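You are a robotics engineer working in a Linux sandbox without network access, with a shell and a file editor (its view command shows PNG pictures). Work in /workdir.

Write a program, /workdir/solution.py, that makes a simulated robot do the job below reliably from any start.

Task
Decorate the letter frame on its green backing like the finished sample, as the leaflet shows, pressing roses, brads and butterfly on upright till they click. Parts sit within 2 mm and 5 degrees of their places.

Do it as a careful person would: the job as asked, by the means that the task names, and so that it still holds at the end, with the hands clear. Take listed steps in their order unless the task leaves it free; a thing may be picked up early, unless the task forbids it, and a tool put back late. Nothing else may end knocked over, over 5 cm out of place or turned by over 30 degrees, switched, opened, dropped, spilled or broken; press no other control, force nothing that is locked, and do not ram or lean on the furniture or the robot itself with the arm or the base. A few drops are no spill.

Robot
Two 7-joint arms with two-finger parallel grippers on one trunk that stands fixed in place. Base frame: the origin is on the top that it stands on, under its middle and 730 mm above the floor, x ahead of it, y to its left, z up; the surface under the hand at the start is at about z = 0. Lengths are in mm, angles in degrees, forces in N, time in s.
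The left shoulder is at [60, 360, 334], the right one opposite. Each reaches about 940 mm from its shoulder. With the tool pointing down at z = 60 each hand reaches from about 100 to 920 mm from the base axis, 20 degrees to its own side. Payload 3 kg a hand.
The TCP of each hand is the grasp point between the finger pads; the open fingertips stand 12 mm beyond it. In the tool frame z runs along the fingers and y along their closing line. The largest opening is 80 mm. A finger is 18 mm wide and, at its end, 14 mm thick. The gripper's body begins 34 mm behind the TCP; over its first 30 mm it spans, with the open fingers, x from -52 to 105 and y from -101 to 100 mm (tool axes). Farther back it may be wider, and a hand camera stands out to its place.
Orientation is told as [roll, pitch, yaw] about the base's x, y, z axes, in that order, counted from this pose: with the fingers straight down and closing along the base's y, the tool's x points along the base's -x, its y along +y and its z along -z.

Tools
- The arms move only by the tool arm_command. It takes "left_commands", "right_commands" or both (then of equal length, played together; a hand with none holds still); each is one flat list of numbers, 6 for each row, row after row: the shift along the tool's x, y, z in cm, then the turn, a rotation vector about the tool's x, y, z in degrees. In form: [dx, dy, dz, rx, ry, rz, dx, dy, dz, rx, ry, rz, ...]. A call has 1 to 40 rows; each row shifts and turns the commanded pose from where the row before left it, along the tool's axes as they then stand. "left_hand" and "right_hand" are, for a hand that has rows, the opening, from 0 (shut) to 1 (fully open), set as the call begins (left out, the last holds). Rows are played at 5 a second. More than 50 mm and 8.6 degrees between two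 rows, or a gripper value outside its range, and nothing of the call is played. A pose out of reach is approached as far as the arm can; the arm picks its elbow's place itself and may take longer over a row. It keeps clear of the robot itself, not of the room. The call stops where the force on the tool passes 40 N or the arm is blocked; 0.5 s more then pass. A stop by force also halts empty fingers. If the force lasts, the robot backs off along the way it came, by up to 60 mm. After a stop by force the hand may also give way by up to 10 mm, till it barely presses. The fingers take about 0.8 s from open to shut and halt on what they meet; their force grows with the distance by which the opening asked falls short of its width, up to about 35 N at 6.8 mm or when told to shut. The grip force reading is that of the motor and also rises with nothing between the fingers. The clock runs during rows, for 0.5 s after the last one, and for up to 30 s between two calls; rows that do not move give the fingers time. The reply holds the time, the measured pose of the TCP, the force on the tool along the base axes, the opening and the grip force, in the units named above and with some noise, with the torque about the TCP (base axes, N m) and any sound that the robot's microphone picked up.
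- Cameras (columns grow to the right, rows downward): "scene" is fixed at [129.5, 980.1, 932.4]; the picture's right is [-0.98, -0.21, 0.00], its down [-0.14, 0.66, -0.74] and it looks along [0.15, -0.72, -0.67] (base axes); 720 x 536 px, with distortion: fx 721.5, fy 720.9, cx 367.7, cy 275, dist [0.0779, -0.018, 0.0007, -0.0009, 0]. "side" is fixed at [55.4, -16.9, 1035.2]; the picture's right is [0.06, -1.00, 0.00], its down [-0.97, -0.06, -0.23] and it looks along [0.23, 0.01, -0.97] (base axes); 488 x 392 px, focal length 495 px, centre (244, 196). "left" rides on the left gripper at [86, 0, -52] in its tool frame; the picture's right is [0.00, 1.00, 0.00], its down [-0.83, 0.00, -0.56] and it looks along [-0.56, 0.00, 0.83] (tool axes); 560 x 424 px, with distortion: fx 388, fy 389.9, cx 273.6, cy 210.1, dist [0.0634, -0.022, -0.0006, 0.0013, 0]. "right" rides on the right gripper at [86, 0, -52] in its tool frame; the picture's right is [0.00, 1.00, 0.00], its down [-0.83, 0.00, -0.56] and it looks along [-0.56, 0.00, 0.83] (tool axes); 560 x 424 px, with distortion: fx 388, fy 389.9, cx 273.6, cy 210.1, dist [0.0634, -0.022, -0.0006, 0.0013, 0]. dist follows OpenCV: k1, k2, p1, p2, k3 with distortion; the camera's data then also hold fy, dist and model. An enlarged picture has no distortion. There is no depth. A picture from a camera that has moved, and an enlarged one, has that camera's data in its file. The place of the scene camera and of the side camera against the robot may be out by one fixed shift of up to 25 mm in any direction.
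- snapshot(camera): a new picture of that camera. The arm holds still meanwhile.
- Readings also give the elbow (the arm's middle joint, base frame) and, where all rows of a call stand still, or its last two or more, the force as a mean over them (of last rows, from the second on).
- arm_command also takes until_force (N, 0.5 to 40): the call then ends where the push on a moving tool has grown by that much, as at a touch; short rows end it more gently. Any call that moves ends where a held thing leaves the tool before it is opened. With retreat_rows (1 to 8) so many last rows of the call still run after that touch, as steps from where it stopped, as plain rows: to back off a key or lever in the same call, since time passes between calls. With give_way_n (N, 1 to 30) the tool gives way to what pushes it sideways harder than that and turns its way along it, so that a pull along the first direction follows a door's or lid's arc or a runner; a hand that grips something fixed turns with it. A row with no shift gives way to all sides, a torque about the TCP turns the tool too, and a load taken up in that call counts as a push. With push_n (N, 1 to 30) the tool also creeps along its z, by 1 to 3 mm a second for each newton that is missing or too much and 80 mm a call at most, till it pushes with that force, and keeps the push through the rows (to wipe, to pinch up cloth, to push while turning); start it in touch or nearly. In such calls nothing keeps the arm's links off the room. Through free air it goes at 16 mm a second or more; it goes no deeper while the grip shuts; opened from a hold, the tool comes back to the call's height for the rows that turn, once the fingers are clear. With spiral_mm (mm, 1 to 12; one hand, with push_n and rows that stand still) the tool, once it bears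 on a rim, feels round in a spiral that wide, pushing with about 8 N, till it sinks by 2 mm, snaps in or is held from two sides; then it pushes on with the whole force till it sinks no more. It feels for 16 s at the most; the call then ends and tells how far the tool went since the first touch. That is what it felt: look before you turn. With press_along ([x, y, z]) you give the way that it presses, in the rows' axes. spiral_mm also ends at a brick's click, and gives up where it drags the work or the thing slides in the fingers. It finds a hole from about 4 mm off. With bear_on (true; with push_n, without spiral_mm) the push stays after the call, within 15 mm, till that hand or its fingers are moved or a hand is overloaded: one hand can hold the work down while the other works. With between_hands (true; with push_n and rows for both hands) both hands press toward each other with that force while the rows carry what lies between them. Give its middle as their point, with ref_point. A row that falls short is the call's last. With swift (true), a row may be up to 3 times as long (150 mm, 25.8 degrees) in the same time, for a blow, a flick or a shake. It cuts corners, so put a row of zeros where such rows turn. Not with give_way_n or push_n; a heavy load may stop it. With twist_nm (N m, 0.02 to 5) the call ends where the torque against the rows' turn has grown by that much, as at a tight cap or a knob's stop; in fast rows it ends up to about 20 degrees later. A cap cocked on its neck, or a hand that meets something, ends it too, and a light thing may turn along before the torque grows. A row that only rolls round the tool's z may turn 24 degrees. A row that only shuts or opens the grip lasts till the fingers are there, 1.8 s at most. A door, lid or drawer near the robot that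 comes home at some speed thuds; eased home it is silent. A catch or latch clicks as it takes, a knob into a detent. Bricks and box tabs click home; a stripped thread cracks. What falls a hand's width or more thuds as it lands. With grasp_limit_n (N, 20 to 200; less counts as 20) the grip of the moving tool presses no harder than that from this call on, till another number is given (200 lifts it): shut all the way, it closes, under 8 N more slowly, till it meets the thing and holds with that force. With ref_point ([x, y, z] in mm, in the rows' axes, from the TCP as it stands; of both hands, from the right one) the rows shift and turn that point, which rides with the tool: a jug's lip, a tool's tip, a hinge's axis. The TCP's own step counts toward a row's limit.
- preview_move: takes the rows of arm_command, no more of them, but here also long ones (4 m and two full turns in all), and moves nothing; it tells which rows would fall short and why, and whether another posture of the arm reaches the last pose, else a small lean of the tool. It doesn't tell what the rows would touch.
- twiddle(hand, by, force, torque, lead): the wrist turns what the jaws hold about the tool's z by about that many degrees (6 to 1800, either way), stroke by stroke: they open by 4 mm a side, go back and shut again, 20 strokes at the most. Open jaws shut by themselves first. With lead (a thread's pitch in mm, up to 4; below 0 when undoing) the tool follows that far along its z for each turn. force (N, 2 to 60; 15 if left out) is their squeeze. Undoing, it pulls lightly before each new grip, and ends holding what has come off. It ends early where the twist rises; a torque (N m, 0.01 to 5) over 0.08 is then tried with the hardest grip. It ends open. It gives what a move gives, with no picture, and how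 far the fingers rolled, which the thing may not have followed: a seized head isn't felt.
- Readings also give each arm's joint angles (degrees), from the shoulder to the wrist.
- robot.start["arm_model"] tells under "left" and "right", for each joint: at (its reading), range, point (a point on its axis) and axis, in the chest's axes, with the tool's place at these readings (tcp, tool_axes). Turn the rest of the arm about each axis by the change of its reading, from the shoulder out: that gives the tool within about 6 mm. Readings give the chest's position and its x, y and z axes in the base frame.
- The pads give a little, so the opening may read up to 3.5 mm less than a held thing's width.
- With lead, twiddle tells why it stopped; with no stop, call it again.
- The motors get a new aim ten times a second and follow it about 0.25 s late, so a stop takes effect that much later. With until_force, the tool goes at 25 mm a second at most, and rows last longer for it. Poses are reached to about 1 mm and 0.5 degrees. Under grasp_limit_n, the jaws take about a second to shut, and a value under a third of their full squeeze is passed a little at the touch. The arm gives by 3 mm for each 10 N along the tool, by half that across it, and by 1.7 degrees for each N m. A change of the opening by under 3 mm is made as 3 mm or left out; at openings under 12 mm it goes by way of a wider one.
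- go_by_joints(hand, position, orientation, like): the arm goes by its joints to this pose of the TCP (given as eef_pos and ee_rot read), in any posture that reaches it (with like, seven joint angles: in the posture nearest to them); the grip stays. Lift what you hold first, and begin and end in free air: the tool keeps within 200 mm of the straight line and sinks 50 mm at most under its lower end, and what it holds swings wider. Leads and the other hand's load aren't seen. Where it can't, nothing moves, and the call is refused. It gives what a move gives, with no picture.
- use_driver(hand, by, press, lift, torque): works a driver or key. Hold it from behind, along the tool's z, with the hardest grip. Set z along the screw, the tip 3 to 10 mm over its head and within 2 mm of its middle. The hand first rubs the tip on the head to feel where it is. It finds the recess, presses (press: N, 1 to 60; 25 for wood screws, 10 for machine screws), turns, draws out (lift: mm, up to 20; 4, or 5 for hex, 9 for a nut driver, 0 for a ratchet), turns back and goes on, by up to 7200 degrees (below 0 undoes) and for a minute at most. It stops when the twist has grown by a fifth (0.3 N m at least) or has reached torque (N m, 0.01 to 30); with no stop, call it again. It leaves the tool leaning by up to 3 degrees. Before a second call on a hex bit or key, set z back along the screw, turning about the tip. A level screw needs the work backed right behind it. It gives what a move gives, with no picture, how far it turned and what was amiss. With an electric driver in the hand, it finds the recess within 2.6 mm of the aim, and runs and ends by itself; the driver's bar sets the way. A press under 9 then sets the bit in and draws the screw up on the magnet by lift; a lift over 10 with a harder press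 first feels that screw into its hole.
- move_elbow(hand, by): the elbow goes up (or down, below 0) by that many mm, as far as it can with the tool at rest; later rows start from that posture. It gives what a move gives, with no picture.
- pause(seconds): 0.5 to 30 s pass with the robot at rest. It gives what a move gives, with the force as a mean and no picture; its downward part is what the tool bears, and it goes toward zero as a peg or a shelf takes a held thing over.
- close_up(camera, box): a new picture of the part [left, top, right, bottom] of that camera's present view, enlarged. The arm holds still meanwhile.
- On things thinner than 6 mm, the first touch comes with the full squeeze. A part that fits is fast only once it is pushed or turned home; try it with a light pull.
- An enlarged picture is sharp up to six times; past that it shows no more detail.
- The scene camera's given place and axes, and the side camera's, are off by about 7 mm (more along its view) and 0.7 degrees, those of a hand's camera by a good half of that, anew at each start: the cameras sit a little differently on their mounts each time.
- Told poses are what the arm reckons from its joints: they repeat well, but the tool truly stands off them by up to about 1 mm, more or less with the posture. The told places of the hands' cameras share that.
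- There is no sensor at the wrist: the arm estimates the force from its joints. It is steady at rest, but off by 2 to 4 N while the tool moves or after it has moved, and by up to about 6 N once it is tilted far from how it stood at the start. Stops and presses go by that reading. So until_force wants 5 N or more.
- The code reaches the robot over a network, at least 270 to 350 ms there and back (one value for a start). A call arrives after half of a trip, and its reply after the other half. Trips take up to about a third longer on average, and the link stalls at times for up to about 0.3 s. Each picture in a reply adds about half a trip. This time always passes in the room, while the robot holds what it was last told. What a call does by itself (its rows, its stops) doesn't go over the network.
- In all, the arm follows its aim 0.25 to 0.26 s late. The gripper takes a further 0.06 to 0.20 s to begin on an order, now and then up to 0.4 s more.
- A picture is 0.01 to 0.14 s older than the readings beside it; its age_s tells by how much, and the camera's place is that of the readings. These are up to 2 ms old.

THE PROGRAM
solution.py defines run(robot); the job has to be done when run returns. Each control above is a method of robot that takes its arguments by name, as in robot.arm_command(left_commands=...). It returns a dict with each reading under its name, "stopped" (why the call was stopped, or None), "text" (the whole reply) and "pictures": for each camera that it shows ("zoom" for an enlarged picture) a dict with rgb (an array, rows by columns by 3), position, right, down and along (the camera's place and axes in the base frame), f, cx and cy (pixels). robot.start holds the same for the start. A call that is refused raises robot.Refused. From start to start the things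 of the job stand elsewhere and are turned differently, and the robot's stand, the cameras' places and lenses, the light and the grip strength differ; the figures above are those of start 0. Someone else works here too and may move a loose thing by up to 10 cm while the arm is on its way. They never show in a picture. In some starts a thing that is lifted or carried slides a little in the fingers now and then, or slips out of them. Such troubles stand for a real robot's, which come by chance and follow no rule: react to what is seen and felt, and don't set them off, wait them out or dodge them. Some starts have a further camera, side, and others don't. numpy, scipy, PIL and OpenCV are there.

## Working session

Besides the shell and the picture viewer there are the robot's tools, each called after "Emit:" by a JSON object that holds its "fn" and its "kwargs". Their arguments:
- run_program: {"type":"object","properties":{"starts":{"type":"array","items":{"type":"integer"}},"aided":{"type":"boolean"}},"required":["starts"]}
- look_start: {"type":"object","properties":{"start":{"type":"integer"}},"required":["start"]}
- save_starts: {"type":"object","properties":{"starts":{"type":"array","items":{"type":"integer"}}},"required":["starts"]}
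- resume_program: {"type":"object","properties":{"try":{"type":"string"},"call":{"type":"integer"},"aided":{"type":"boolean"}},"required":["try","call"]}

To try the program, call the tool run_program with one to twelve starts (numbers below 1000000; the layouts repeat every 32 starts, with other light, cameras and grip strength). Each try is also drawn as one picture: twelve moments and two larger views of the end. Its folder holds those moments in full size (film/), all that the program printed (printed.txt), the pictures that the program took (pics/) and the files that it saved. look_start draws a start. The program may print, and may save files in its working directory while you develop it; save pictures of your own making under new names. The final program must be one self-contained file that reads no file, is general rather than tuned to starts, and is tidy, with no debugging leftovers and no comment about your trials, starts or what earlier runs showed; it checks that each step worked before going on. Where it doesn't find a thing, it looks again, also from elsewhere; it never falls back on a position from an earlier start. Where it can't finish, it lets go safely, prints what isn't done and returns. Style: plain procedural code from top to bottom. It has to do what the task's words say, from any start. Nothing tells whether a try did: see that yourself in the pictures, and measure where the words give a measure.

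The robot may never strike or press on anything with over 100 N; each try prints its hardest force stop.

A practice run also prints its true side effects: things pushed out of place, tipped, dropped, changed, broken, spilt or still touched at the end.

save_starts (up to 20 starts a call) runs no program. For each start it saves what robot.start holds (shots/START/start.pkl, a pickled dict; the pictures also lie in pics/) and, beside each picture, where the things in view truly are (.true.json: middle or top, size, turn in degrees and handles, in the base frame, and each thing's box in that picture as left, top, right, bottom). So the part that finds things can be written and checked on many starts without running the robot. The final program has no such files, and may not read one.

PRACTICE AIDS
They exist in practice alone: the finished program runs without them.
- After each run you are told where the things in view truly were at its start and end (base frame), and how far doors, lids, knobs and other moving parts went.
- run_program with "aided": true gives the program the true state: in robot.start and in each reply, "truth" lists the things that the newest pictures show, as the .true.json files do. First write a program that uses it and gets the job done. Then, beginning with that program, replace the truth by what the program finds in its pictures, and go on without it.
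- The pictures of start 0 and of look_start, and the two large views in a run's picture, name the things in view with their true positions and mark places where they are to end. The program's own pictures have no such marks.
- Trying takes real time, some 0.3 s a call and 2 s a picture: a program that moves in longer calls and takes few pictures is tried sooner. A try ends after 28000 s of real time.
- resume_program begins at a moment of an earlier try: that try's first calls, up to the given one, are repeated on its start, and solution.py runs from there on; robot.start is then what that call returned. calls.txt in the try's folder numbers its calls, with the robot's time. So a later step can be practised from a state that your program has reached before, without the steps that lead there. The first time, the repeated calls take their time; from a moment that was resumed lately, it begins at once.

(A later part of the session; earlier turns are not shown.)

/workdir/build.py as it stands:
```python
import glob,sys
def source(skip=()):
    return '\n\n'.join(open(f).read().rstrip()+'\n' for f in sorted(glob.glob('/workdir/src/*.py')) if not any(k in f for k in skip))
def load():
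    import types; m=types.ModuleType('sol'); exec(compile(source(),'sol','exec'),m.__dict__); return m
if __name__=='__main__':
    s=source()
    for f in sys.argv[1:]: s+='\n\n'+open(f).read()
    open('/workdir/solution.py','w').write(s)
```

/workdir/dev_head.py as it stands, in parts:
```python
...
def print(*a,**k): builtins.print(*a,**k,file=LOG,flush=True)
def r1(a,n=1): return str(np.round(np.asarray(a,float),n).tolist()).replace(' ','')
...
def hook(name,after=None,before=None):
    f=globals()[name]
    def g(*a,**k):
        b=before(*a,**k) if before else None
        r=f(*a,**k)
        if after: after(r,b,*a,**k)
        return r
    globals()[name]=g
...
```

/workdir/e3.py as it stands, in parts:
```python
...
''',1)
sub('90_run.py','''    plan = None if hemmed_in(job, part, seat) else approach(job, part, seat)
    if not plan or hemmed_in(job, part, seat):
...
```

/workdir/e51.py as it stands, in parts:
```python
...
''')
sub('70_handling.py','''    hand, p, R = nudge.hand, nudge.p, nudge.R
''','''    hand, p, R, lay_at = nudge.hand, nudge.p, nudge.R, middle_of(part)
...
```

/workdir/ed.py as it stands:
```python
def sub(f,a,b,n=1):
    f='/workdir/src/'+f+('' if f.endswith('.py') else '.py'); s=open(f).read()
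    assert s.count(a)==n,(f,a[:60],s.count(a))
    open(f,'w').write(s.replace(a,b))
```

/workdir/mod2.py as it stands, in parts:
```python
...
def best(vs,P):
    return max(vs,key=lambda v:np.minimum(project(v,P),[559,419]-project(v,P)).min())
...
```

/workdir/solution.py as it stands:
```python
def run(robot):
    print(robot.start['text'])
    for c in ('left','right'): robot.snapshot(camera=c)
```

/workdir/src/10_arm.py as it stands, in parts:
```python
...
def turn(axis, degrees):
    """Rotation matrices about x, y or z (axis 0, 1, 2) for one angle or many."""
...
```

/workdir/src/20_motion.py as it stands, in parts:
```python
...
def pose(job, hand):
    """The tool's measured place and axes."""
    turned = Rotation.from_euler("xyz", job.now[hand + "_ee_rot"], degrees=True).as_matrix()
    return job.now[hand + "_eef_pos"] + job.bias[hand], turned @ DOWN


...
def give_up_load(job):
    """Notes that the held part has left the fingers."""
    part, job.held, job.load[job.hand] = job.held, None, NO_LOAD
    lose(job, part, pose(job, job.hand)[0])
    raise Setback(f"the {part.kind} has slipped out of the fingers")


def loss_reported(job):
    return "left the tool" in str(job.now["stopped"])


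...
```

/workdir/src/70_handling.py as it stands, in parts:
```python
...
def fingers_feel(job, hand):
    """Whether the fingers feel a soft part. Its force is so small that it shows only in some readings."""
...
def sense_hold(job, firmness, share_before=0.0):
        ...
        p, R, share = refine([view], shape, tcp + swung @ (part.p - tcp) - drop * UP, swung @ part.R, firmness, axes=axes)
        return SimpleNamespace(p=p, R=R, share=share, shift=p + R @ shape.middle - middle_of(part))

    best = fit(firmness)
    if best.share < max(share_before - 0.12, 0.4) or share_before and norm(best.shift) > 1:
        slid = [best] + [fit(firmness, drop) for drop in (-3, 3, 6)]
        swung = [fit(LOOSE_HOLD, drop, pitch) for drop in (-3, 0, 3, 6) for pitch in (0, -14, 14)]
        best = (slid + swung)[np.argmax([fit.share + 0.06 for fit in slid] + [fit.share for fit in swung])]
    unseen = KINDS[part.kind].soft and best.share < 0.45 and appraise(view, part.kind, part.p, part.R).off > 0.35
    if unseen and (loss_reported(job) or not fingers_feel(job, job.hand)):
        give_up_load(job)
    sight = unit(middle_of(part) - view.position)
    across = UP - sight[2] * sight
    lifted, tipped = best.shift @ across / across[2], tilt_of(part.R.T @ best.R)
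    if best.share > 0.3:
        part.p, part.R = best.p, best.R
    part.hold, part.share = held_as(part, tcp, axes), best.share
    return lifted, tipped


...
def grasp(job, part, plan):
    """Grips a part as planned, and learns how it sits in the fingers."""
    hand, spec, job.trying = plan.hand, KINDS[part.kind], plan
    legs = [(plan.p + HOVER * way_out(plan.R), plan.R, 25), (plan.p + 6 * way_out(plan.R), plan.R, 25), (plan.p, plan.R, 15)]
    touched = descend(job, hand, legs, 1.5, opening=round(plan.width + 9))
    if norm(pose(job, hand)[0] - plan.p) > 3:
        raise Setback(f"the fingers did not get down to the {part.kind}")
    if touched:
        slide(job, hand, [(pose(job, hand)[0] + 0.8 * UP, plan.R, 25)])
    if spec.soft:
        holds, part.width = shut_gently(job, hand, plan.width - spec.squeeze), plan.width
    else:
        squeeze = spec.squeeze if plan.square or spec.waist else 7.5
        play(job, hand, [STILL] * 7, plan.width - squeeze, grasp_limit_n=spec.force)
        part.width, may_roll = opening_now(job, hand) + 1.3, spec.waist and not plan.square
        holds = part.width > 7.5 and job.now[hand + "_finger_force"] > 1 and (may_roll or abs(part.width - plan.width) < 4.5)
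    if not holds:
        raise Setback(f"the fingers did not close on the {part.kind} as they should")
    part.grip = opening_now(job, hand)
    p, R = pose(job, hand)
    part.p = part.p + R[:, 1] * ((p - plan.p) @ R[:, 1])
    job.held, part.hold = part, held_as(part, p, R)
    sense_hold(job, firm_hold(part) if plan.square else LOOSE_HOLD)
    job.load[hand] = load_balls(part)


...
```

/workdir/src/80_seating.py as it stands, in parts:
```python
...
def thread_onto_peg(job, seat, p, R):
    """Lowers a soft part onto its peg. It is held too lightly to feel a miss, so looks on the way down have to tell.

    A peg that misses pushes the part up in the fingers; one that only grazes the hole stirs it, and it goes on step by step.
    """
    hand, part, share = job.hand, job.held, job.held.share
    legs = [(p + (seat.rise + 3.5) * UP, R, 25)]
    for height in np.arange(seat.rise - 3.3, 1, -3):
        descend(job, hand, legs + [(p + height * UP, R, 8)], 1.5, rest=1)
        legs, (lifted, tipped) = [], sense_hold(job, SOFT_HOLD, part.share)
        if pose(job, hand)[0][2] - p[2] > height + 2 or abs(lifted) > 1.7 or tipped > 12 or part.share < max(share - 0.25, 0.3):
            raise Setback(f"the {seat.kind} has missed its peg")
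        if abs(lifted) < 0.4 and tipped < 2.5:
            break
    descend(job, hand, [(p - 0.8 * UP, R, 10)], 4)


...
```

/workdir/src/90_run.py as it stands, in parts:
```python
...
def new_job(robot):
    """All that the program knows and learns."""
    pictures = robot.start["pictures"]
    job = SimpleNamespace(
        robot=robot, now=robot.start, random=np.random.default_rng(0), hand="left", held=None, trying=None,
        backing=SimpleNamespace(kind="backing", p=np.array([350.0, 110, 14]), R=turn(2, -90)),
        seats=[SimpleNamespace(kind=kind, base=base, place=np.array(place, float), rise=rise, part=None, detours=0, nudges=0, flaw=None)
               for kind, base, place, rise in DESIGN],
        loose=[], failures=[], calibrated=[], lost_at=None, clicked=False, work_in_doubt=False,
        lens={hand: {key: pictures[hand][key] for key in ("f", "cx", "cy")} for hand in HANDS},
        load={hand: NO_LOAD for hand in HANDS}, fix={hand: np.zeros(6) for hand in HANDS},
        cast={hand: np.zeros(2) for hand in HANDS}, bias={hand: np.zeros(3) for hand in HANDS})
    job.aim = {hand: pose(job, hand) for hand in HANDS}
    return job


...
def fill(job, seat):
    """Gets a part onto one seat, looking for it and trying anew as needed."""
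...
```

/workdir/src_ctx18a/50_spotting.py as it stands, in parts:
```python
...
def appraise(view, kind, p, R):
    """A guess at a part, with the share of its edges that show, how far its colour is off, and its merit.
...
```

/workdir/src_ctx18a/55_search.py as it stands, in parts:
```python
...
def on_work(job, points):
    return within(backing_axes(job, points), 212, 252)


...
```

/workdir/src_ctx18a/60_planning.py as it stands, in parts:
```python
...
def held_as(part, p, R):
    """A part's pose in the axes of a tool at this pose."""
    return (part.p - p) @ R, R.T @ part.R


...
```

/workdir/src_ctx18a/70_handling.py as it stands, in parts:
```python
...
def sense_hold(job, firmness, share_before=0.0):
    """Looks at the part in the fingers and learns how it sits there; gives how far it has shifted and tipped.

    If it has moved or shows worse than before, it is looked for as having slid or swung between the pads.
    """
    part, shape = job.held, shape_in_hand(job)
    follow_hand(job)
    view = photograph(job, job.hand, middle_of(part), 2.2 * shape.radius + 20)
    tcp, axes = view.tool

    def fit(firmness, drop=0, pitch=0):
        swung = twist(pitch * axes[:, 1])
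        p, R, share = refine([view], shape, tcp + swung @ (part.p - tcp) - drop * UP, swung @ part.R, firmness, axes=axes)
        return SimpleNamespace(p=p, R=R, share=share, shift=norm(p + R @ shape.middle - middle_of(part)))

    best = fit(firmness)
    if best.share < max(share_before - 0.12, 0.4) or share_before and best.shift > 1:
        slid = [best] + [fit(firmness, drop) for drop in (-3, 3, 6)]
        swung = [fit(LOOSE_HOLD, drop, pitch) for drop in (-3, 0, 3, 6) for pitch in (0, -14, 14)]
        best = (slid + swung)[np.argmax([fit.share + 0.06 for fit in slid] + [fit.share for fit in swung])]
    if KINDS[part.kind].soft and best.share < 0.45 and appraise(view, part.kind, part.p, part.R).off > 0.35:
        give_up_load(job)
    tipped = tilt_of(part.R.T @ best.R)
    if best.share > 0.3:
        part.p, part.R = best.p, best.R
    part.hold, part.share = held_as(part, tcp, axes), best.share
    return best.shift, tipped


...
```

```bash
cd /workdir && python3 - <<'EOF'
from ed import sub
sub('70_handling.py','''    unseen = KINDS[part.kind].soft and best.share < 0.45 and appraise(view, part.kind, part.p, part.R).off > 0.35
    if unseen and (loss_reported(job) or not fingers_feel(job, job.hand)):
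        give_up_load(job)
''','''    if KINDS[part.kind].soft and best.share < 0.45 and appraise(view, part.kind, part.p, part.R).off > 0.35:
        if loss_reported(job) or not fingers_feel(job, job.hand):
            give_up_load(job)
        best.share = 0.0
''')
EOF
sed -n '/^def loose_part/,/^def /p' src/55_search.py
cat > dev_thread.py <<'EOF'
_thread=thread_onto_peg; DEV.off=None; DEV.most=30; DEV.longest=1250
def thread_onto_peg(job,seat,p,R):
    off,DEV.off=DEV.off,None
    if off is not None: print('OFFSET',r1(off@R)); p=p+off
    _thread(job,seat,p,R)
hook('sense_hold',lambda r,b,*a:print('   lifted %.2f tipped %.1f'%r))
def decorate(job):
    rng=np.random.default_rng(int(abs(job.robot.start['left_eef_pos'][0]*10)))
    fill(job,job.seats[0]); A,B=job.seats[5:7]
    fill(job,A)
    for q in job.loose:
        if q.kind=='collar': q.kind='cream rose'
    for i in range(16):
        if job.now['t']>1100 or not A.part: break
        job.loose.insert(0,A.part); A.part=None
        DEV.off=turn(2,rng.uniform(0,360))[:,0]*rng.uniform(0.6,1.4)
        fill(job,B); A,B=B,A
EOF
python3 build.py dev_head.py dev_thread.py && python3 -c "import ast;ast.parse(open('solution.py').read())"
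```

```text
def loose_part(job, kind):
    """The loose part of a kind to take next.

    While too few are known it looks where one was just lost, then at the parts that may have been mistaken, and then all over.
    """
    def look(point, stances):
        look_over(job, job.calibrated, point, stances, job.random.integers(0, 360, 8), kind)

    if job.lost_at is not None:
        for stances in (OVERVIEW, NEARER):
            if shortage(job, kind) > 0:
                look(job.lost_at, stances)
    doubtful = sorted((part for part in job.loose if shortage(job, part.kind) < 0), key=merit_of)
    for part in doubtful[:6]:
        if shortage(job, kind) > 0:
            lose(job, part, part.p)
            look(job.lost_at, NEARER)
    places = [np.array([x, job.backing.p[1] + y, 0]) for x in (170, 420) for y in (-450, -220, 0, 220, 450)]
    for place in sorted(places, key=lambda place: place[0] if job.lost_at is None else norm(place - job.lost_at)):
        if shortage(job, kind) > 0:
            job.lost_at = place
            look(place, NEARER)
    job.lost_at = None
    return max(loose_of(job, kind), key=lambda part: (on_work(job, part.p), part.merit), default=None)


def carry_work(job, base, p, R):
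```

```bash
cd /workdir && sed -i "/for q in job.loose:/d;/q.kind='cream rose'/d" dev_thread.py && python3 build.py dev_head.py dev_thread.py && tail -14 solution.py
```

```text
def thread_onto_peg(job,seat,p,R):
    off,DEV.off=DEV.off,None
    if off is not None: print('OFFSET',r1(off@R)); p=p+off
    _thread(job,seat,p,R)
hook('sense_hold',lambda r,b,*a:print('   lifted %.2f tipped %.1f'%r))
def decorate(job):
    rng=np.random.default_rng(int(abs(job.robot.start['left_eef_pos'][0]*10)))
    fill(job,job.seats[0]); A,B=job.seats[5:7]
    fill(job,A)
    for i in range(16):
        if job.now['t']>1100 or not A.part: break
        job.loose.insert(0,A.part); A.part=None
        DEV.off=turn(2,rng.uniform(0,360))[:,0]*rng.uniform(0.6,1.4)
        fill(job,B); A,B=B,A
```

Emit:
{"fn": "run_program", "kwargs": {"starts": [416,417,420,428]}}

```text
start 416: the program ran to its end; ended at 1254 s after 780 calls; force stops 0; side effects: lf back is still touched; picture: runs/049_start416/film.png
truly, at the start (base frame, mm): crackled frame middle [427.0, 317.0, 17.0], turned -83.0 degrees; dotted letter middle [441.0, -170.0, 13.0], turned -102.0 degrees; curled swirl middle [195.0, -358.0, 8.0], turned 145.0 degrees; long swirl middle [442.0, -316.0, 11.0], turned 174.0 degrees; leaf collar middle [339.0, -172.0, 10.0], turned 120.0 degrees; leaf collar middle [365.0, -266.0, 10.0], turned -165.0 degrees; cream frame rose middle [343.0, -358.0, 16.0], turned 39.0 degrees; pink frame rose middle [275.0, -325.0, 16.0], turned -90.0 degrees; teal frame rose middle [213.0, -116.0, 15.0], turned 84.0 degrees; teal frame rose middle [268.0, -154.0, 15.0], turned -15.0 degrees; teal frame rose middle [157.0, -256.0, 9.0], turned 135.0 degrees; bronze butterfly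 middle [333.0, 165.0, 13.0], turned 80.0 degrees; brass letter brad middle [292.0, 273.0, 12.0], turned 157.0 degrees; steel letter brad middle [258.0, 118.0, 12.0], turned 174.0 degrees; steel letter brad middle [160.0, 29.0, 6.0], turned -63.0 degrees; pearl brad middle [231.0, 176.0, 14.0], turned -19.0 degrees
truly, at the end (base frame, mm): crackled frame middle [350.0, -4.0, 25.0], turned -90.0 degrees; dotted letter middle [441.0, -170.0, 13.0], turned -102.0 degrees; curled swirl middle [195.0, -358.0, 8.0], turned 145.0 degrees; long swirl middle [442.0, -316.0, 11.0], turned 174.0 degrees; leaf collar middle [348.0, 19.0, 20.0], turned -4.0 degrees; leaf collar middle [315.0, -232.0, 10.0], turned -175.0 degrees; cream frame rose middle [343.0, -358.0, 16.0], turned 39.0 degrees; pink frame rose middle [275.0, -325.0, 16.0], turned -90.0 degrees; teal frame rose middle [213.0, -116.0, 15.0], turned 84.0 degrees; teal frame rose middle [268.0, -154.0, 15.0], turned -15.0 degrees; teal frame rose middle [157.0, -256.0, 9.0], turned 135.0 degrees; bronze butterfly middle [333.0, 165.0, 13.0], turned 80.0 degrees; brass letter brad middle [292.0, 273.0, 12.0], turned 157.0 degrees; steel letter brad middle [258.0, 118.0, 12.0], turned 174.0 degrees; steel letter brad middle [160.0, 29.0, 6.0], turned -63.0 degrees; pearl brad middle [231.0, 176.0, 14.0], turned -19.0 degrees
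B); A,B=B,A
    ~~~~^^^^^^^
  File "solution.py", line 2387, in g
    r=f(*a,**k)
  File "solution.py", line 2387, in g
    r=f(*a,**k)
  File "solution.py", line 2312, in fill
    recover(job)
    ~~~~~~~^^^^^
  File "solution.py", line 2386, in g
    b=before(*a,**k) if before else None
      ~~~~~~^^^^^^^^
  File "solution.py", line 2437, in a_recover
    if DEV.setbacks>DEV.most or job.now['t']>DEV.longest: raise KeyboardInterrupt('too many setbacks')
                                                          ^^^^^^^^^^^^^^^^^^^^^^^^^^^^^^^^^^^^^^^^^^^^
KeyboardInterrupt: too many setbacks

start 417: the program ran to its end; ended at 1084 s after 676 calls; force stops 0; side effects: none; picture: runs/049_start417/film.png
truly, at the start (base frame, mm): crackled frame middle [370.0, 50.0, 17.0], turned -90.0 degrees; dotted letter middle [391.0, -369.0, 13.0], turned 93.0 degrees; curled swirl middle [160.0, -425.0, 8.0], turned -161.0 degrees; long swirl middle [427.0, -559.0, 8.0], turned -149.0 degrees; leaf collar middle [250.0, -413.0, 10.0], turned -67.0 degrees; leaf collar middle [276.0, -548.0, 10.0], turned 127.0 degrees; cream frame rose middle [166.0, -571.0, 11.0], turned -80.0 degrees; pink frame rose middle [461.0, -483.0, 16.0], turned 5.0 degrees; teal frame rose middle [179.0, -348.0, 15.0], turned -180.0 degrees; teal frame rose middle [350.0, -510.0, 15.0], turned 80.0 degrees; teal frame rose middle [160.0, -256.0, 11.0], turned -83.0 degrees; bronze butterfly middle [182.0, 135.0, 13.0], turned 159.0 degrees; brass letter brad middle [438.0, -85.0, 12.0], turned 88.0 degrees; steel letter brad middle [120.0, -147.0, 6.0], turned 120.0 degrees; steel letter brad middle [246.0, -74.0, 12.0], turned -97.0 degrees; pearl brad middle [217.0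, 63.0, 14.0], turned -115.0 degrees
truly, at the end (base frame, mm): crackled frame middle [349.0, -204.0, 25.0], turned -90.0 degrees; dotted letter middle [391.0, -369.0, 13.0], turned 93.0 degrees; curled swirl middle [160.0, -425.0, 8.0], turned -161.0 degrees; long swirl middle [427.0, -559.0, 8.0], turned -149.0 degrees; leaf collar middle [324.0, -142.0, 26.0], turned 56.0 degrees; leaf collar middle [324.0, -142.0, 34.0], turned 58.0 degrees; cream frame rose middle [165.0, -572.0, 10.0], turned -80.0 degrees; pink frame rose middle [461.0, -483.0, 16.0], turned 5.0 degrees; teal frame rose middle [179.0, -348.0, 15.0], turned -180.0 degrees; teal frame rose middle [350.0, -510.0, 15.0], turned 80.0 degrees; teal frame rose middle [160.0, -256.0, 11.0], turned -83.0 degrees; bronze butterfly middle [182.0, 135.0, 13.0], turned 159.0 degrees; brass letter brad middle [438.0, -85.0, 12.0], turned 88.0 degrees; steel letter brad middle [120.0, -147.0, 6.0], turned 120.0 degrees; steel letter brad middle [246.0, -74.0, 12.0], turned -97.0 degrees; pearl brad middle [217.0, 63.0, 14.0], turned -115.0 degrees

start 420: the program ran to its end; ended at 1172 s after 721 calls; force stops 0; side effects: none; picture: runs/049_start420/film.png
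truly, at the start (base frame, mm): crackled frame middle [370.0, 350.0, 17.0], turned -90.0 degrees; dotted letter middle [296.0, -178.0, 13.0], turned -5.0 degrees; curled swirl middle [462.0, -164.0, 11.0], turned -94.0 degrees; long swirl middle [465.0, -265.0, 8.0], turned 174.0 degrees; leaf collar middle [379.0, -81.0, 10.0], turned 157.0 degrees; leaf collar middle [192.0, 108.0, 10.0], turned 30.0 degrees; cream frame rose middle [315.0, -278.0, 12.0], turned -175.0 degrees; pink frame rose middle [246.0, -280.0, 10.0], turned 114.0 degrees; teal frame rose middle [173.0, 36.0, 15.0], turned 178.0 degrees; teal frame rose middle [208.0, -41.0, 15.0], turned -10.0 degrees; teal frame rose middle [226.0, -199.0, 15.0], turned 111.0 degrees; bronze butterfly middle [178.0, 253.0, 13.0], turned 18.0 degrees; brass letter brad middle [235.0, 309.0, 12.0], turned -122.0 degrees; steel letter brad middle [159.0, 202.0, 6.0], turned 178.0 degrees; steel letter brad middle [218.0, 465.0, 6.0], turned -127.0 degrees; pearl brad middle [486.0, 196.0, 14.0], turned 31.0 degrees
truly, at the end (base frame, mm): crackled frame middle [351.0, 95.0, 25.0], turned -90.0 degrees; dotted letter middle [296.0, -178.0, 13.0], turned -5.0 degrees; curled swirl middle [462.0, -164.0, 11.0], turned -94.0 degrees; long swirl middle [465.0, -265.0, 8.0], turned 174.0 degrees; leaf collar middle [347.0, -73.0, 10.0], turned 61.0 degrees; leaf collar middle [390.0, 36.0, 26.0], turned 127.0 degrees; cream frame rose middle [315.0, -278.0, 12.0], turned -175.0 degrees; pink frame rose middle [246.0, -280.0, 10.0], turned 114.0 degrees; teal frame rose middle [173.0, 36.0, 15.0], turned 178.0 degrees; teal frame rose middle [208.0, -41.0, 15.0], turned -10.0 degrees; teal frame rose middle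 [226.0, -199.0, 15.0], turned 111.0 degrees; bronze butterfly middle [178.0, 253.0, 13.0], turned 18.0 degrees; brass letter brad middle [235.0, 309.0, 12.0], turned -122.0 degrees; steel letter brad middle [159.0, 202.0, 6.0], turned 178.0 degrees; steel letter brad middle [218.0, 465.0, 6.0], turned -127.0 degrees; pearl brad middle [486.0, 196.0, 14.0], turned 31.0 degrees

start 428: the program ran to its end; ended at 1153 s after 729 calls; force stops 0; side effects: none; picture: runs/049_start428/film.png
truly, at the start (base frame, mm): crackled frame middle [408.0, 55.0, 17.0], turned -5.0 degrees; dotted letter middle [418.0, -370.0, 13.0], turned -98.0 degrees; curled swirl middle [436.0, -449.0, 11.0], turned -78.0 degrees; long swirl middle [428.0, -521.0, 11.0], turned -100.0 degrees; leaf collar middle [323.0, -550.0, 10.0], turned -122.0 degrees; leaf collar middle [311.0, -457.0, 10.0], turned -65.0 degrees; cream frame rose middle [182.0, -536.0, 16.0], turned -179.0 degrees; pink frame rose middle [184.0, -328.0, 16.0], turned 4.0 degrees; teal frame rose middle [377.0, -454.0, 15.0], turned 174.0 degrees; teal frame rose middle [160.0, -173.0, 9.0], turned 98.0 degrees; teal frame rose middle [220.0, -475.0, 15.0], turned 10.0 degrees; bronze butterfly middle [172.0, -66.0, 13.0], turned 167.0 degrees; brass letter brad middle [155.0, 102.0, 6.0], turned -142.0 degrees; steel letter brad middle [178.0, -227.0, 12.0], turned -12.0 degrees; steel letter brad middle [173.0, 167.0, 6.0], turned -14.0 degrees; pearl brad middle [185.0, -114.0, 14.0], turned 161.0 degrees
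truly, at the end (base frame, mm): crackled frame middle [350.0, -205.0, 25.0], turned -90.0 degrees; dotted letter middle [418.0, -370.0, 13.0], turned -98.0 degrees; curled swirl middle [436.0, -449.0, 11.0], turned -78.0 degrees; long swirl middle [428.0, -521.0, 11.0], turned -100.0 degrees; leaf collar middle [323.0, -147.0, 26.0], turned -89.0 degrees; leaf collar middle [378.0, -56.0, 10.0], turned 178.0 degrees; cream frame rose middle [182.0, -536.0, 16.0], turned -179.0 degrees; pink frame rose middle [184.0, -328.0, 16.0], turned 4.0 degrees; teal frame rose middle [377.0, -454.0, 15.0], turned 174.0 degrees; teal frame rose middle [160.0, -173.0, 9.0], turned 98.0 degrees; teal frame rose middle [220.0, -475.0, 15.0], turned 10.0 degrees; bronze butterfly middle [172.0, -66.0, 13.0], turned 167.0 degrees; brass letter brad middle [155.0, 102.0, 6.0], turned -142.0 degrees; steel letter brad middle [178.0, -227.0, 12.0], turned -12.0 degrees; steel letter brad middle [173.0, 167.0, 6.0], turned -14.0 degrees; pearl brad middle [185.0, -114.0, 14.0], turned 161.0 degrees
```

```bash
cd /workdir; cat > thr3.py <<'EOF'
import glob,re,sys
for f in sorted(glob.glob(f'runs/{sys.argv[1]}*/log.txt')):
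    print('==',f); out='';on=False
    for n,l in enumerate(open(f),1):
        l=l.strip()
        if l.startswith('OFFSET'): out+=f'\n{n} off {l[7:-1].rsplit(",",1)[0]}]'
        elif l.startswith('goal'): on=True; out+=' G'
        elif on and l.startswith('lifted'): out+=' (%s/%s)'%tuple(l.split()[1::2])
        elif l.startswith('inspect collar'): on=False; out+=' insp'+l.split(' s0')[1][3:]
        elif l.startswith('Setback'): on=False; out+=' !'+l[9:].replace('the collar ','').replace('the fingers ','')[:22]
        elif l.startswith('SEAT'): out+=' SEAT'
    print(out)
EOF
python3 thr3.py 049
```

```text
== runs/049_start416/log.txt
 G SEAT (-0.16/0.4) (-0.09/0.1) (-0.04/0.1) G (-0.05/0.1) insp [0.5,0.5,0.0] SEAT
160 off [-1.2,0.2] G (0.15/5.2) (0.10/3.3) (-0.30/3.0) insp [1.2,0.8,0.8] SEAT
202 off [-0.6,0.2] G (-0.07/0.3) insp [0.8,0.3,0.2] SEAT
240 off [1.0,-0.2] G (-1.31/0.2) (-0.05/0.1) insp [0.7,0.5,0.1] SEAT
285 off [0.7,-0.5] G (0.91/9.0) (0.03/0.1) insp [0.5,0.2,0.7] SEAT
326 off [1.1,-0.1] G (3.35/11.3) !has missed its peg !has slipped out of the SEAT
379 off [-0.2,1.2] G (1.88/6.6) !has missed its peg G !has slipped out of the insp [0.7,0.4,0.1] SEAT
481 off [0.5,-1.0] G (3.02/8.0) !has missed its peg G (0.19/1.4) insp [0.5,0.4,0.0] SEAT
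566 off [-0.6,1.0] G (0.94/4.6) (0.24/0.4) insp [1.0,0.6,0.2] SEAT !has slipped out of the
666 off [-0.3,0.9] G (2.56/15.0) !has missed its peg !has slipped out of the insp [1.2,0.5,0.4] SEAT
736 off [-0.8,0.4] G (-0.00/0.8) insp [0.8,0.2,0.3] SEAT
774 off [-0.7,-0.3] G (0.31/0.8) insp [0.6,1.4,0.4] SEAT
811 off [-0.5,-1.0] G (1.04/1.6) (-0.02/0.1) insp [0.2,0.3,0.2] SEAT
857 off [0.9,0.5] G (0.81/7.1) (0.59/5.6) (0.83/0.8) insp [0.7,0.9,0.1] SEAT !has slipped out of the !did not close on as th !did not get down to th !did not get down to th !did not get down to th
== runs/049_start417/log.txt
 G SEAT (0.12/0.3) (-0.05/0.1) (-0.03/0.0) G (-0.01/0.1) insp [0.6,0.9,0.0] SEAT
164 off [-0.2,1.3] G (1.99/7.5) !has missed its peg G (-9.55/0.5) !has missed its peg !has slipped out of the insp [0.7,1.8,0.3] SEAT
281 off [0.0,1.1] G (0.59/0.6) (0.45/0.5) (0.16/0.4) insp [1.3,2.2,1.1] SEAT
324 off [0.2,0.8] G (-9.88/2.8) !has missed its peg !there is no free way f G (0.13/0.8) insp [0.8,8.3,1.3] !does not sit on its pe G (-0.02/0.2) insp [0.4,7.4,0.3] !does not sit on its pe !has slipped out of the G (0.02/0.2) insp [0.9,7.9,1.0] !does not sit on its pe G (0.06/0.2) insp [0.9,7.3,1.6] !does not sit on its pe G (0.23/4.4) (1.04/4.5) (3.62/6.5) !has missed its peg G (0.02/0.1) insp [1.2,7.3,2.0] !does not sit on its pe G (0.40/1.4) (0.31/0.8) insp [0.8,7.4,2.2] !does not sit on its pe G (-0.02/0.1) insp [0.4,8.0,2.8] !does not sit on its pe G (1.03/14.1) !has missed its peg G (0.02/0.6) insp [0.8,7.2,1.4] !does not sit on its pe G (-0.00/0.1) insp [0.2,7.8,3.6] !does not sit on its pe SEAT
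== runs/049_start420/log.txt
 G SEAT (0.05/0.4) (-0.04/0.1) (-0.03/0.1) G (2.26/8.4) !has missed its peg G (0.03/0.1) insp [0.2,1.7,0.5] SEAT
221 off [0.2,-1.4] G (0.92/5.7) (-7.93/5.5) !has missed its peg !has slipped out of the SEAT
300 off [0.5,-0.9] G (3.57/13.7) !has missed its peg G (0.09/0.5) insp [0.5,0.6,1.0] SEAT !has slipped out of the
407 off [0.7,0.3] G (2.18/7.7) !has missed its peg G (0.08/0.6) insp [0.7,2.2,0.4] SEAT
487 off [-0.7,-1.0] G (3.24/5.4) !has missed its peg G (0.02/0.1) insp [0.6,0.5,1.0] SEAT !has slipped out of the
594 off [0.8,-0.3] G (0.25/4.9) (0.31/4.2) (0.08/0.3) insp [0.2,0.8,0.3] SEAT
636 off [0.9,0.6] G (0.64/6.7) (0.55/9.0) (0.82/4.6) insp [0.3,1.2,0.1] SEAT
680 off [-0.6,-0.2] G (-0.09/0.6) insp [0.3,1.0,0.0] SEAT
726 off [0.4,0.9] G (0.33/3.6) (-0.01/0.1) insp [0.9,2.8,0.8] SEAT
789 off [-0.0,-1.0] G (2.79/1.3) !has missed its peg G (0.03/0.1) insp [0.6,2.0,0.4] SEAT
894 off [-0.6,-0.0] G (0.25/4.2) (0.05/3.3) (-1.47/1.2) insp [0.4,1.8,1.0] SEAT
== runs/049_start428/log.txt
 G SEAT (-2.16/0.2) (-0.13/0.0) (-0.35/1.4) (-0.21/0.3) (-0.04/0.1) (-0.03/0.1) G (0.02/0.3) insp [0.1,0.3,0.5] SEAT
186 off [1.2,0.1] G (2.57/3.0) !has missed its peg !has slipped out of the G (0.01/0.1) insp [0.6,0.7,0.5] SEAT !has slipped out of the
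317 off [0.9,-0.4] G (0.61/6.2) (0.56/4.9) (0.60/0.7) insp [1.0,1.6,1.7] SEAT
360 off [-0.3,0.9] G (0.01/0.1) insp [0.8,0.3,0.7] SEAT
396 off [0.1,1.2] G (3.06/11.5) !has missed its peg G (-0.04/0.1) insp [0.5,0.5,0.3] SEAT !has slipped out of the
515 off [0.3,1.1] G (0.53/4.0) (0.21/1.1) insp [0.6,0.3,0.2] SEAT
554 off [-0.8,-0.3] G (0.09/6.3) (0.05/0.4) insp [0.3,0.7,0.0] SEAT
594 off [0.6,0.1] G (2.13/2.1) !has missed its peg G (0.43/3.2) (0.12/0.8) insp [1.1,1.8,0.4] SEAT
675 off [-1.0,-0.1] G (0.73/10.7) (0.56/7.6) (1.80/3.7) !has missed its peg G (-0.02/0.3) insp [0.5,0.6,0.6] SEAT
765 off [-0.1,-0.6] G (2.53/5.2) !has missed its peg G (0.06/0.0) insp [0.4,0.4,0.2] SEAT
844 off [-0.9,0.6] G (-0.36/6.2) (0.28/4.4) (-0.10/0.3) insp [0.8,0.4,0.3] SEAT
887 off [-0.7,-0.6] G (1.72/9.5) !has missed its peg G (0.18/1.3) insp [0.4,0.3,0.7] SEAT
```

```bash
cd /workdir && W=150 ./ctx.sh 049_start417 324 0 44; sed -n '/^def shortage/,/^def loose_part/p' src/55_search.py | head -20; grep -n "^def " src/55_search.py
```

```text
OFFSET [0.2,0.8,0]
goal [325.9,-147.2,36.2]
 [270] t445.0 arm l [326.4,-146.4,46.6] [2.8,1.9,-106.6] F[0.7,-0.3,-0.1] o47.7/0.1 
hold 101 collar shift [1.16,-1.04,8.72] turn [-1.4,2.4,-0.8] s0.78 at [2.4,-3.8,22.8] axis [-0.011,0.021,-1]
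 lifted -9.88 tipped 2.8
Setback: the collar has missed its peg
 [272] t448.1 arm l [318.3,-160.4,144.5] [2.8,1.9,-106.6] F[2.6,1.2,-0.5] o47.7/0.1 
 [273] t449.1 arm l [318.3,-160.5,144.3] [2.8,1.9,-106.6] F[2.6,1.2,-0.4] o47.7/0.0 
hold 102 collar shift [4.56,1.18,-0.78] turn [1.9,17.5,5] s0.47 at [8.2,-2.7,21.9] axis [-0.313,0.04,-0.949]
 lifted -3.10 tipped 17.7
lay [333.1,-57.4,30] yaw 180 lean -18 tilt 2
 [275] t453.1 go_ l [335.9,-103.4,151] [-6.9,-3.8,-142.9] F[-0.6,0.3,0.2] o47.7/0.1 [29,19,30,124,-7,46,-80] 
 [276] t455.4 go_ l [339.6,-57.5,163.1] [0,-18.5,-180] F[-0.1,-1.2,0.8] o47.7/0.0 [23,14,30,128,10,51,-134] 
 [277] t456.5 arm l [339.5,-57.6,163] [0,-18.5,-179.9] F[-0.1,-1.2,0.8] o47.7/0.1 
 [278] t458.2 arm l [332.8,-56.8,74.8] [0,-18.2,180] F[1.8,0.3,0.1] o47.7/0.1 
 [279] t461.5 arm l [333.2,-57.7,30.1] [0,-18.2,180] F[1.3,1.8,1.1] o47.7/0.0 
 [280] t463.2 arm l [333.6,-57,30.7] [0,-18.2,-180] F[2.1,1.6,2] o53.8/0.1 
 [281] t465.2 arm l [341.4,-56.6,80.1] [0,-18.2,-180] F[1,0.3,-0.2] o53.8/0.0 
 [282] t466.9 arm l [337.6,-56.8,149.8] [0,-18.2,-180] F[0.8,-0.1,0.1] o53.8/0.0 
plan collar right [279.7,-551,20.4] yaw -105 lean 1 w 48.9 cost 10.2 direct
 [283] t470.3 go_ l [467.3,141.6,395.6] [-6.8,1.8,-91.7] F[0.8,0.8,-0.1] o53.8/0.1 [11,-13,15,122,5,78,-67] 
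 [284] t473.0 go_ l [340.7,360,608.6] [-0.1,-0.2,0] F[1.6,0,-0.3] o53.8/0.0 [-0,-42,0,115,0,107,-0] 
 [285] t476.3 go_ r [388.3,-337.2,175.6] [10.1,54.3,-38.9] F[-0.4,-0.1,-0.5] o80.0/0.1 [35,9,-48,141,35,86,8] 
 [286] t478.9 go_ r [278.8,-567.7,150.5] [-1.4,0.6,-105.4] F[-0.6,0.4,0.3] o80.0/0.0 [74,60,-101,166,70,65,15] 
 [287] t480.0 arm r [278.5,-567.2,150.7] [-1.3,0.6,-105.4] F[-0.2,-0.5,-0.2] o80.0/0.0 
 [288] t481.8 arm r [278.5,-567.2,150.7] [-1.3,0.6,-105.4] F[-0.2,-0.3,-0.2] o80.0/0.0 
ident 103 1 [277,-550,6] collar [277.5,-549.6,6.4] yaw 55.2 tilt 0.7 m152 s0.89 o0.02
plan collar right [279,-547.4,20.4] yaw -33 lean 0 w 48.9 cost 9.5 direct
 [290] t486.0 go_ r [291.9,-554.5,150.7] [-0.6,0,-33.5] F[-0.5,1.5,0] o80.0/0.0 [76,75,-98,166,79,77,-57] 
 [291] t487.1 arm r [292.1,-554.4,150.7] [-0.5,0,-33.6] F[-0.4,1.4,0.1] o80.0/0.0 
 [292] t489.0 arm r [292.1,-554.5,150.7] [-0.5,0,-33.6] F[-0.5,1.5,0.1] o80.0/0.0 
ident 104 1 [277,-550,6] collar [278,-549.4,6.4] yaw 55.3 tilt 1.0 m154 s0.90 o0.04
plan collar right [279.1,-547.3,20.8] yaw -33 lean -1 w 48.9 cost -8.3 direct
 [294] t491.5 arm r [278.7,-547.9,65.9] [0.3,-0.4,-33.1] F[-1.2,0.6,1.3] o57.9/0.1 
measure [104, 105] collar [278.4,-549.8,5] yaw 55.2 tilt 1.4 s0.81 moved [0.56,-0.43,-1.81] [-0.6,-0.6,-0.1]
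plan collar right [279.5,-547.6,19.1] yaw -33 lean -1 w 48.9 cost -14.2 direct
 [296] t495.8 arm r [279.4,-547.9,19.1] [0.1,-1.6,-33.6] F[-0.1,0.2,1.4] o57.9/0.1 
 [297] t498.2 arm r [279.4,-547.9,19.1] [0.1,-1.6,-33.6] F[-0.2,0.2,1.3] o48.0/0.5 
 [298] t499.3 arm r [279.4,-547.9,19.1] [0.1,-1.6,-33.6] F[-0.2,0.2,1.4] o48.0/0.5 
hold 106 collar shift [0,-0.08,-0.2] turn [-0.1,0.2,0.2] s0.76 at [0.1,-2.5,13.9] axis [-0.006,-0.004,-1]
 lifted 0.18 tipped 0.3
 [300] t502.3 arm r [289.7,-555.5,145.3] [0.1,-1.5,-33.6] F[-1.2,-0.8,0.1] o48.0/0.4 
hold 107 collar shift [0.02,-0.01,-0.03] turn [0.1,0.2,0.2] s0.77 at [0.1,-2.6,13.9] axis [-0.009,-0.002,-1]
 lifted 0.02 tipped 0.3
Setback: there is no free way for the arm
--
def shortage(job, kind):
    """How many more parts of a kind are needed than are known."""
    return sum(seat.kind == kind and not seat.part for seat in job.seats) - len(loose_of(job, kind))


def survey(job, hand, wanted):
    """Finds the loose parts in a hand camera's present view, enlarging every spot that is not yet explained.

    If one kind is wanted, the work is searched too, and the search ends with the first part of that kind.
    """
    view = photograph(job, hand)
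    known = len(loose_of(job, wanted))
    frame = None if job.seats[0].part else spot_frame(view)
    if frame and within(backing_axes(job, frame.p), 1000, 560):
        note_part(job, frame)
    places = on_level(view, PIXELS, 12)
    spots = busy_spots(view) * open_table(job, view)
    spots *= spots > 0.24
    if wanted:
        spots *= (without(view, seated_parts(job)[1:], 3).hidden == 0) / (1 + norm(places - job.lost_at, axis=2) / 150)
9:def backing_axes(job, points):
13:def level_at(job, points, margin=0.0):
22:def grounded(job, point):
26:def seated_parts(job):
30:def find_backing(job):
44:def calibrate_hand(job, hand):
70:def open_table(job, view):
79:def busy_spots(view):
88:def middle_of(part):
92:def covers(part, point):
99:def footprint(part, centre):
105:def exclude_each_other(a, b):
115:def note_part(job, part):
126:def on_work(job, points):
130:def in_the_open(job, point):
135:def loose_of(job, kind):
139:def shortage(job, kind):
144:def survey(job, hand, wanted):
176:def look_over(job, hands, point, stances, yaws, wanted=None):
183:def sweep(job, hand):
190:def loose_part(job, kind):
216:def carry_work(job, base, p, R):
223:def fit_board(job, board, views, reach):
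230:def locate_work(job, views, reach):
239:def find_work(job):
```

```bash
cd /workdir && python3 - <<'EOF'
from ed import sub
sub('80_seating.py','''    A peg that misses pushes the part up in the fingers; one that only grazes the hole stirs it, and it goes on step by step.
''','''    A peg that misses pushes the part up in the fingers; one that only grazes the hole stirs it, and it goes on step by step.
    A part that has sunk in the fingers is sliding down the peg by itself.
''')
sub('80_seating.py','''        if pose(job, hand)[0][2] - p[2] > height + 2 or abs(lifted) > 1.7 or''','''        if lifted < -2.5 and part.share > 0.5:
            return
        if pose(job, hand)[0][2] - p[2] > height + 2 or lifted > 1.7 or''')
sub('70_handling.py','''    job.held, part.hold = part, held_as(part, p, R)
''','''    job.held, job.handled, part.hold = part, part, held_as(part, p, R)
''')
sub('90_run.py','''hand="left", held=None, trying=None,''','''hand="left", held=None, handled=None, trying=None,''')
sub('55_search.py','''key=lambda part: (on_work(job, part.p), part.merit), default=None)''','''key=lambda part: (on_work(job, part.p), part is job.handled, part.merit), default=None)''')
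sub('55_search.py','''    """The loose part of a kind to take next.
''','''    """The loose part of a kind to take next: by preference one that lies on the work, or the one last handled.
''')
EOF
sed -n '/^def thread_onto_peg/,/^def inspect/p' src/80_seating.py; python3 build.py && python3 -m pyflakes solution.py 2>&1 | head; python3 -c "
import build; m=build.load(); print('ok')"; awk 'length>140' solution.py | wc -l; cp solution.py final_v2.py
```

```text
def thread_onto_peg(job, seat, p, R):
    """Lowers a soft part onto its peg. It is held too lightly to feel a miss, so looks on the way down have to tell.

    A peg that misses pushes the part up in the fingers; one that only grazes the hole stirs it, and it goes on step by step.
    A part that has sunk in the fingers is sliding down the peg by itself.
    """
    hand, part, share = job.hand, job.held, job.held.share
    legs = [(p + (seat.rise + 3.5) * UP, R, 25)]
    for height in np.arange(seat.rise - 3.3, 1, -3):
        descend(job, hand, legs + [(p + height * UP, R, 8)], 1.5, rest=1)
        legs, (lifted, tipped) = [], sense_hold(job, SOFT_HOLD, part.share)
        if lifted < -2.5 and part.share > 0.5:
            return
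        if pose(job, hand)[0][2] - p[2] > height + 2 or lifted > 1.7 or tipped > 12 or part.share < max(share - 0.25, 0.3):
            raise Setback(f"the {seat.kind} has missed its peg")
        if abs(lifted) < 0.4 and tipped < 2.5:
            break
    descend(job, hand, [(p - 0.8 * UP, R, 10)], 4)


def press_home(job, hand, deepest, hardest):
    """Presses straight down, a little harder each time, till there is a click or the tool sinks too deep; then eases off.

    The arm bends aside under load, so its aim follows the sideways force that builds up.
    """
    (start, R), first = job.aim[hand], job.now[hand + "_wrist_force"]
    while not job.clicked and pose(job, hand)[0][2] > deepest:
        p, force = job.aim[hand][0], job.now[hand + "_wrist_force"]
        step = np.r_[0.12 * np.subtract(force, first)[:2], -np.clip(0.3 * (hardest - force[2]), 1, 3)]
        at_limit = force[2] > hardest - 1 or norm(force) > 37 or norm(p + step - pose(job, hand)[0]) > MOST_GIVE - 1
        if at_limit or slide(job, hand, [(p + step, R, 8)], 2):
            break
    slide(job, hand, [(np.r_[start[:2], max(pose(job, hand)[0][2] - 1.3, job.aim[hand][0][2])], R, 20)], 1)


def inspect(job, seat, part):
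python3.13: No module named pyflakes
ok
4
```

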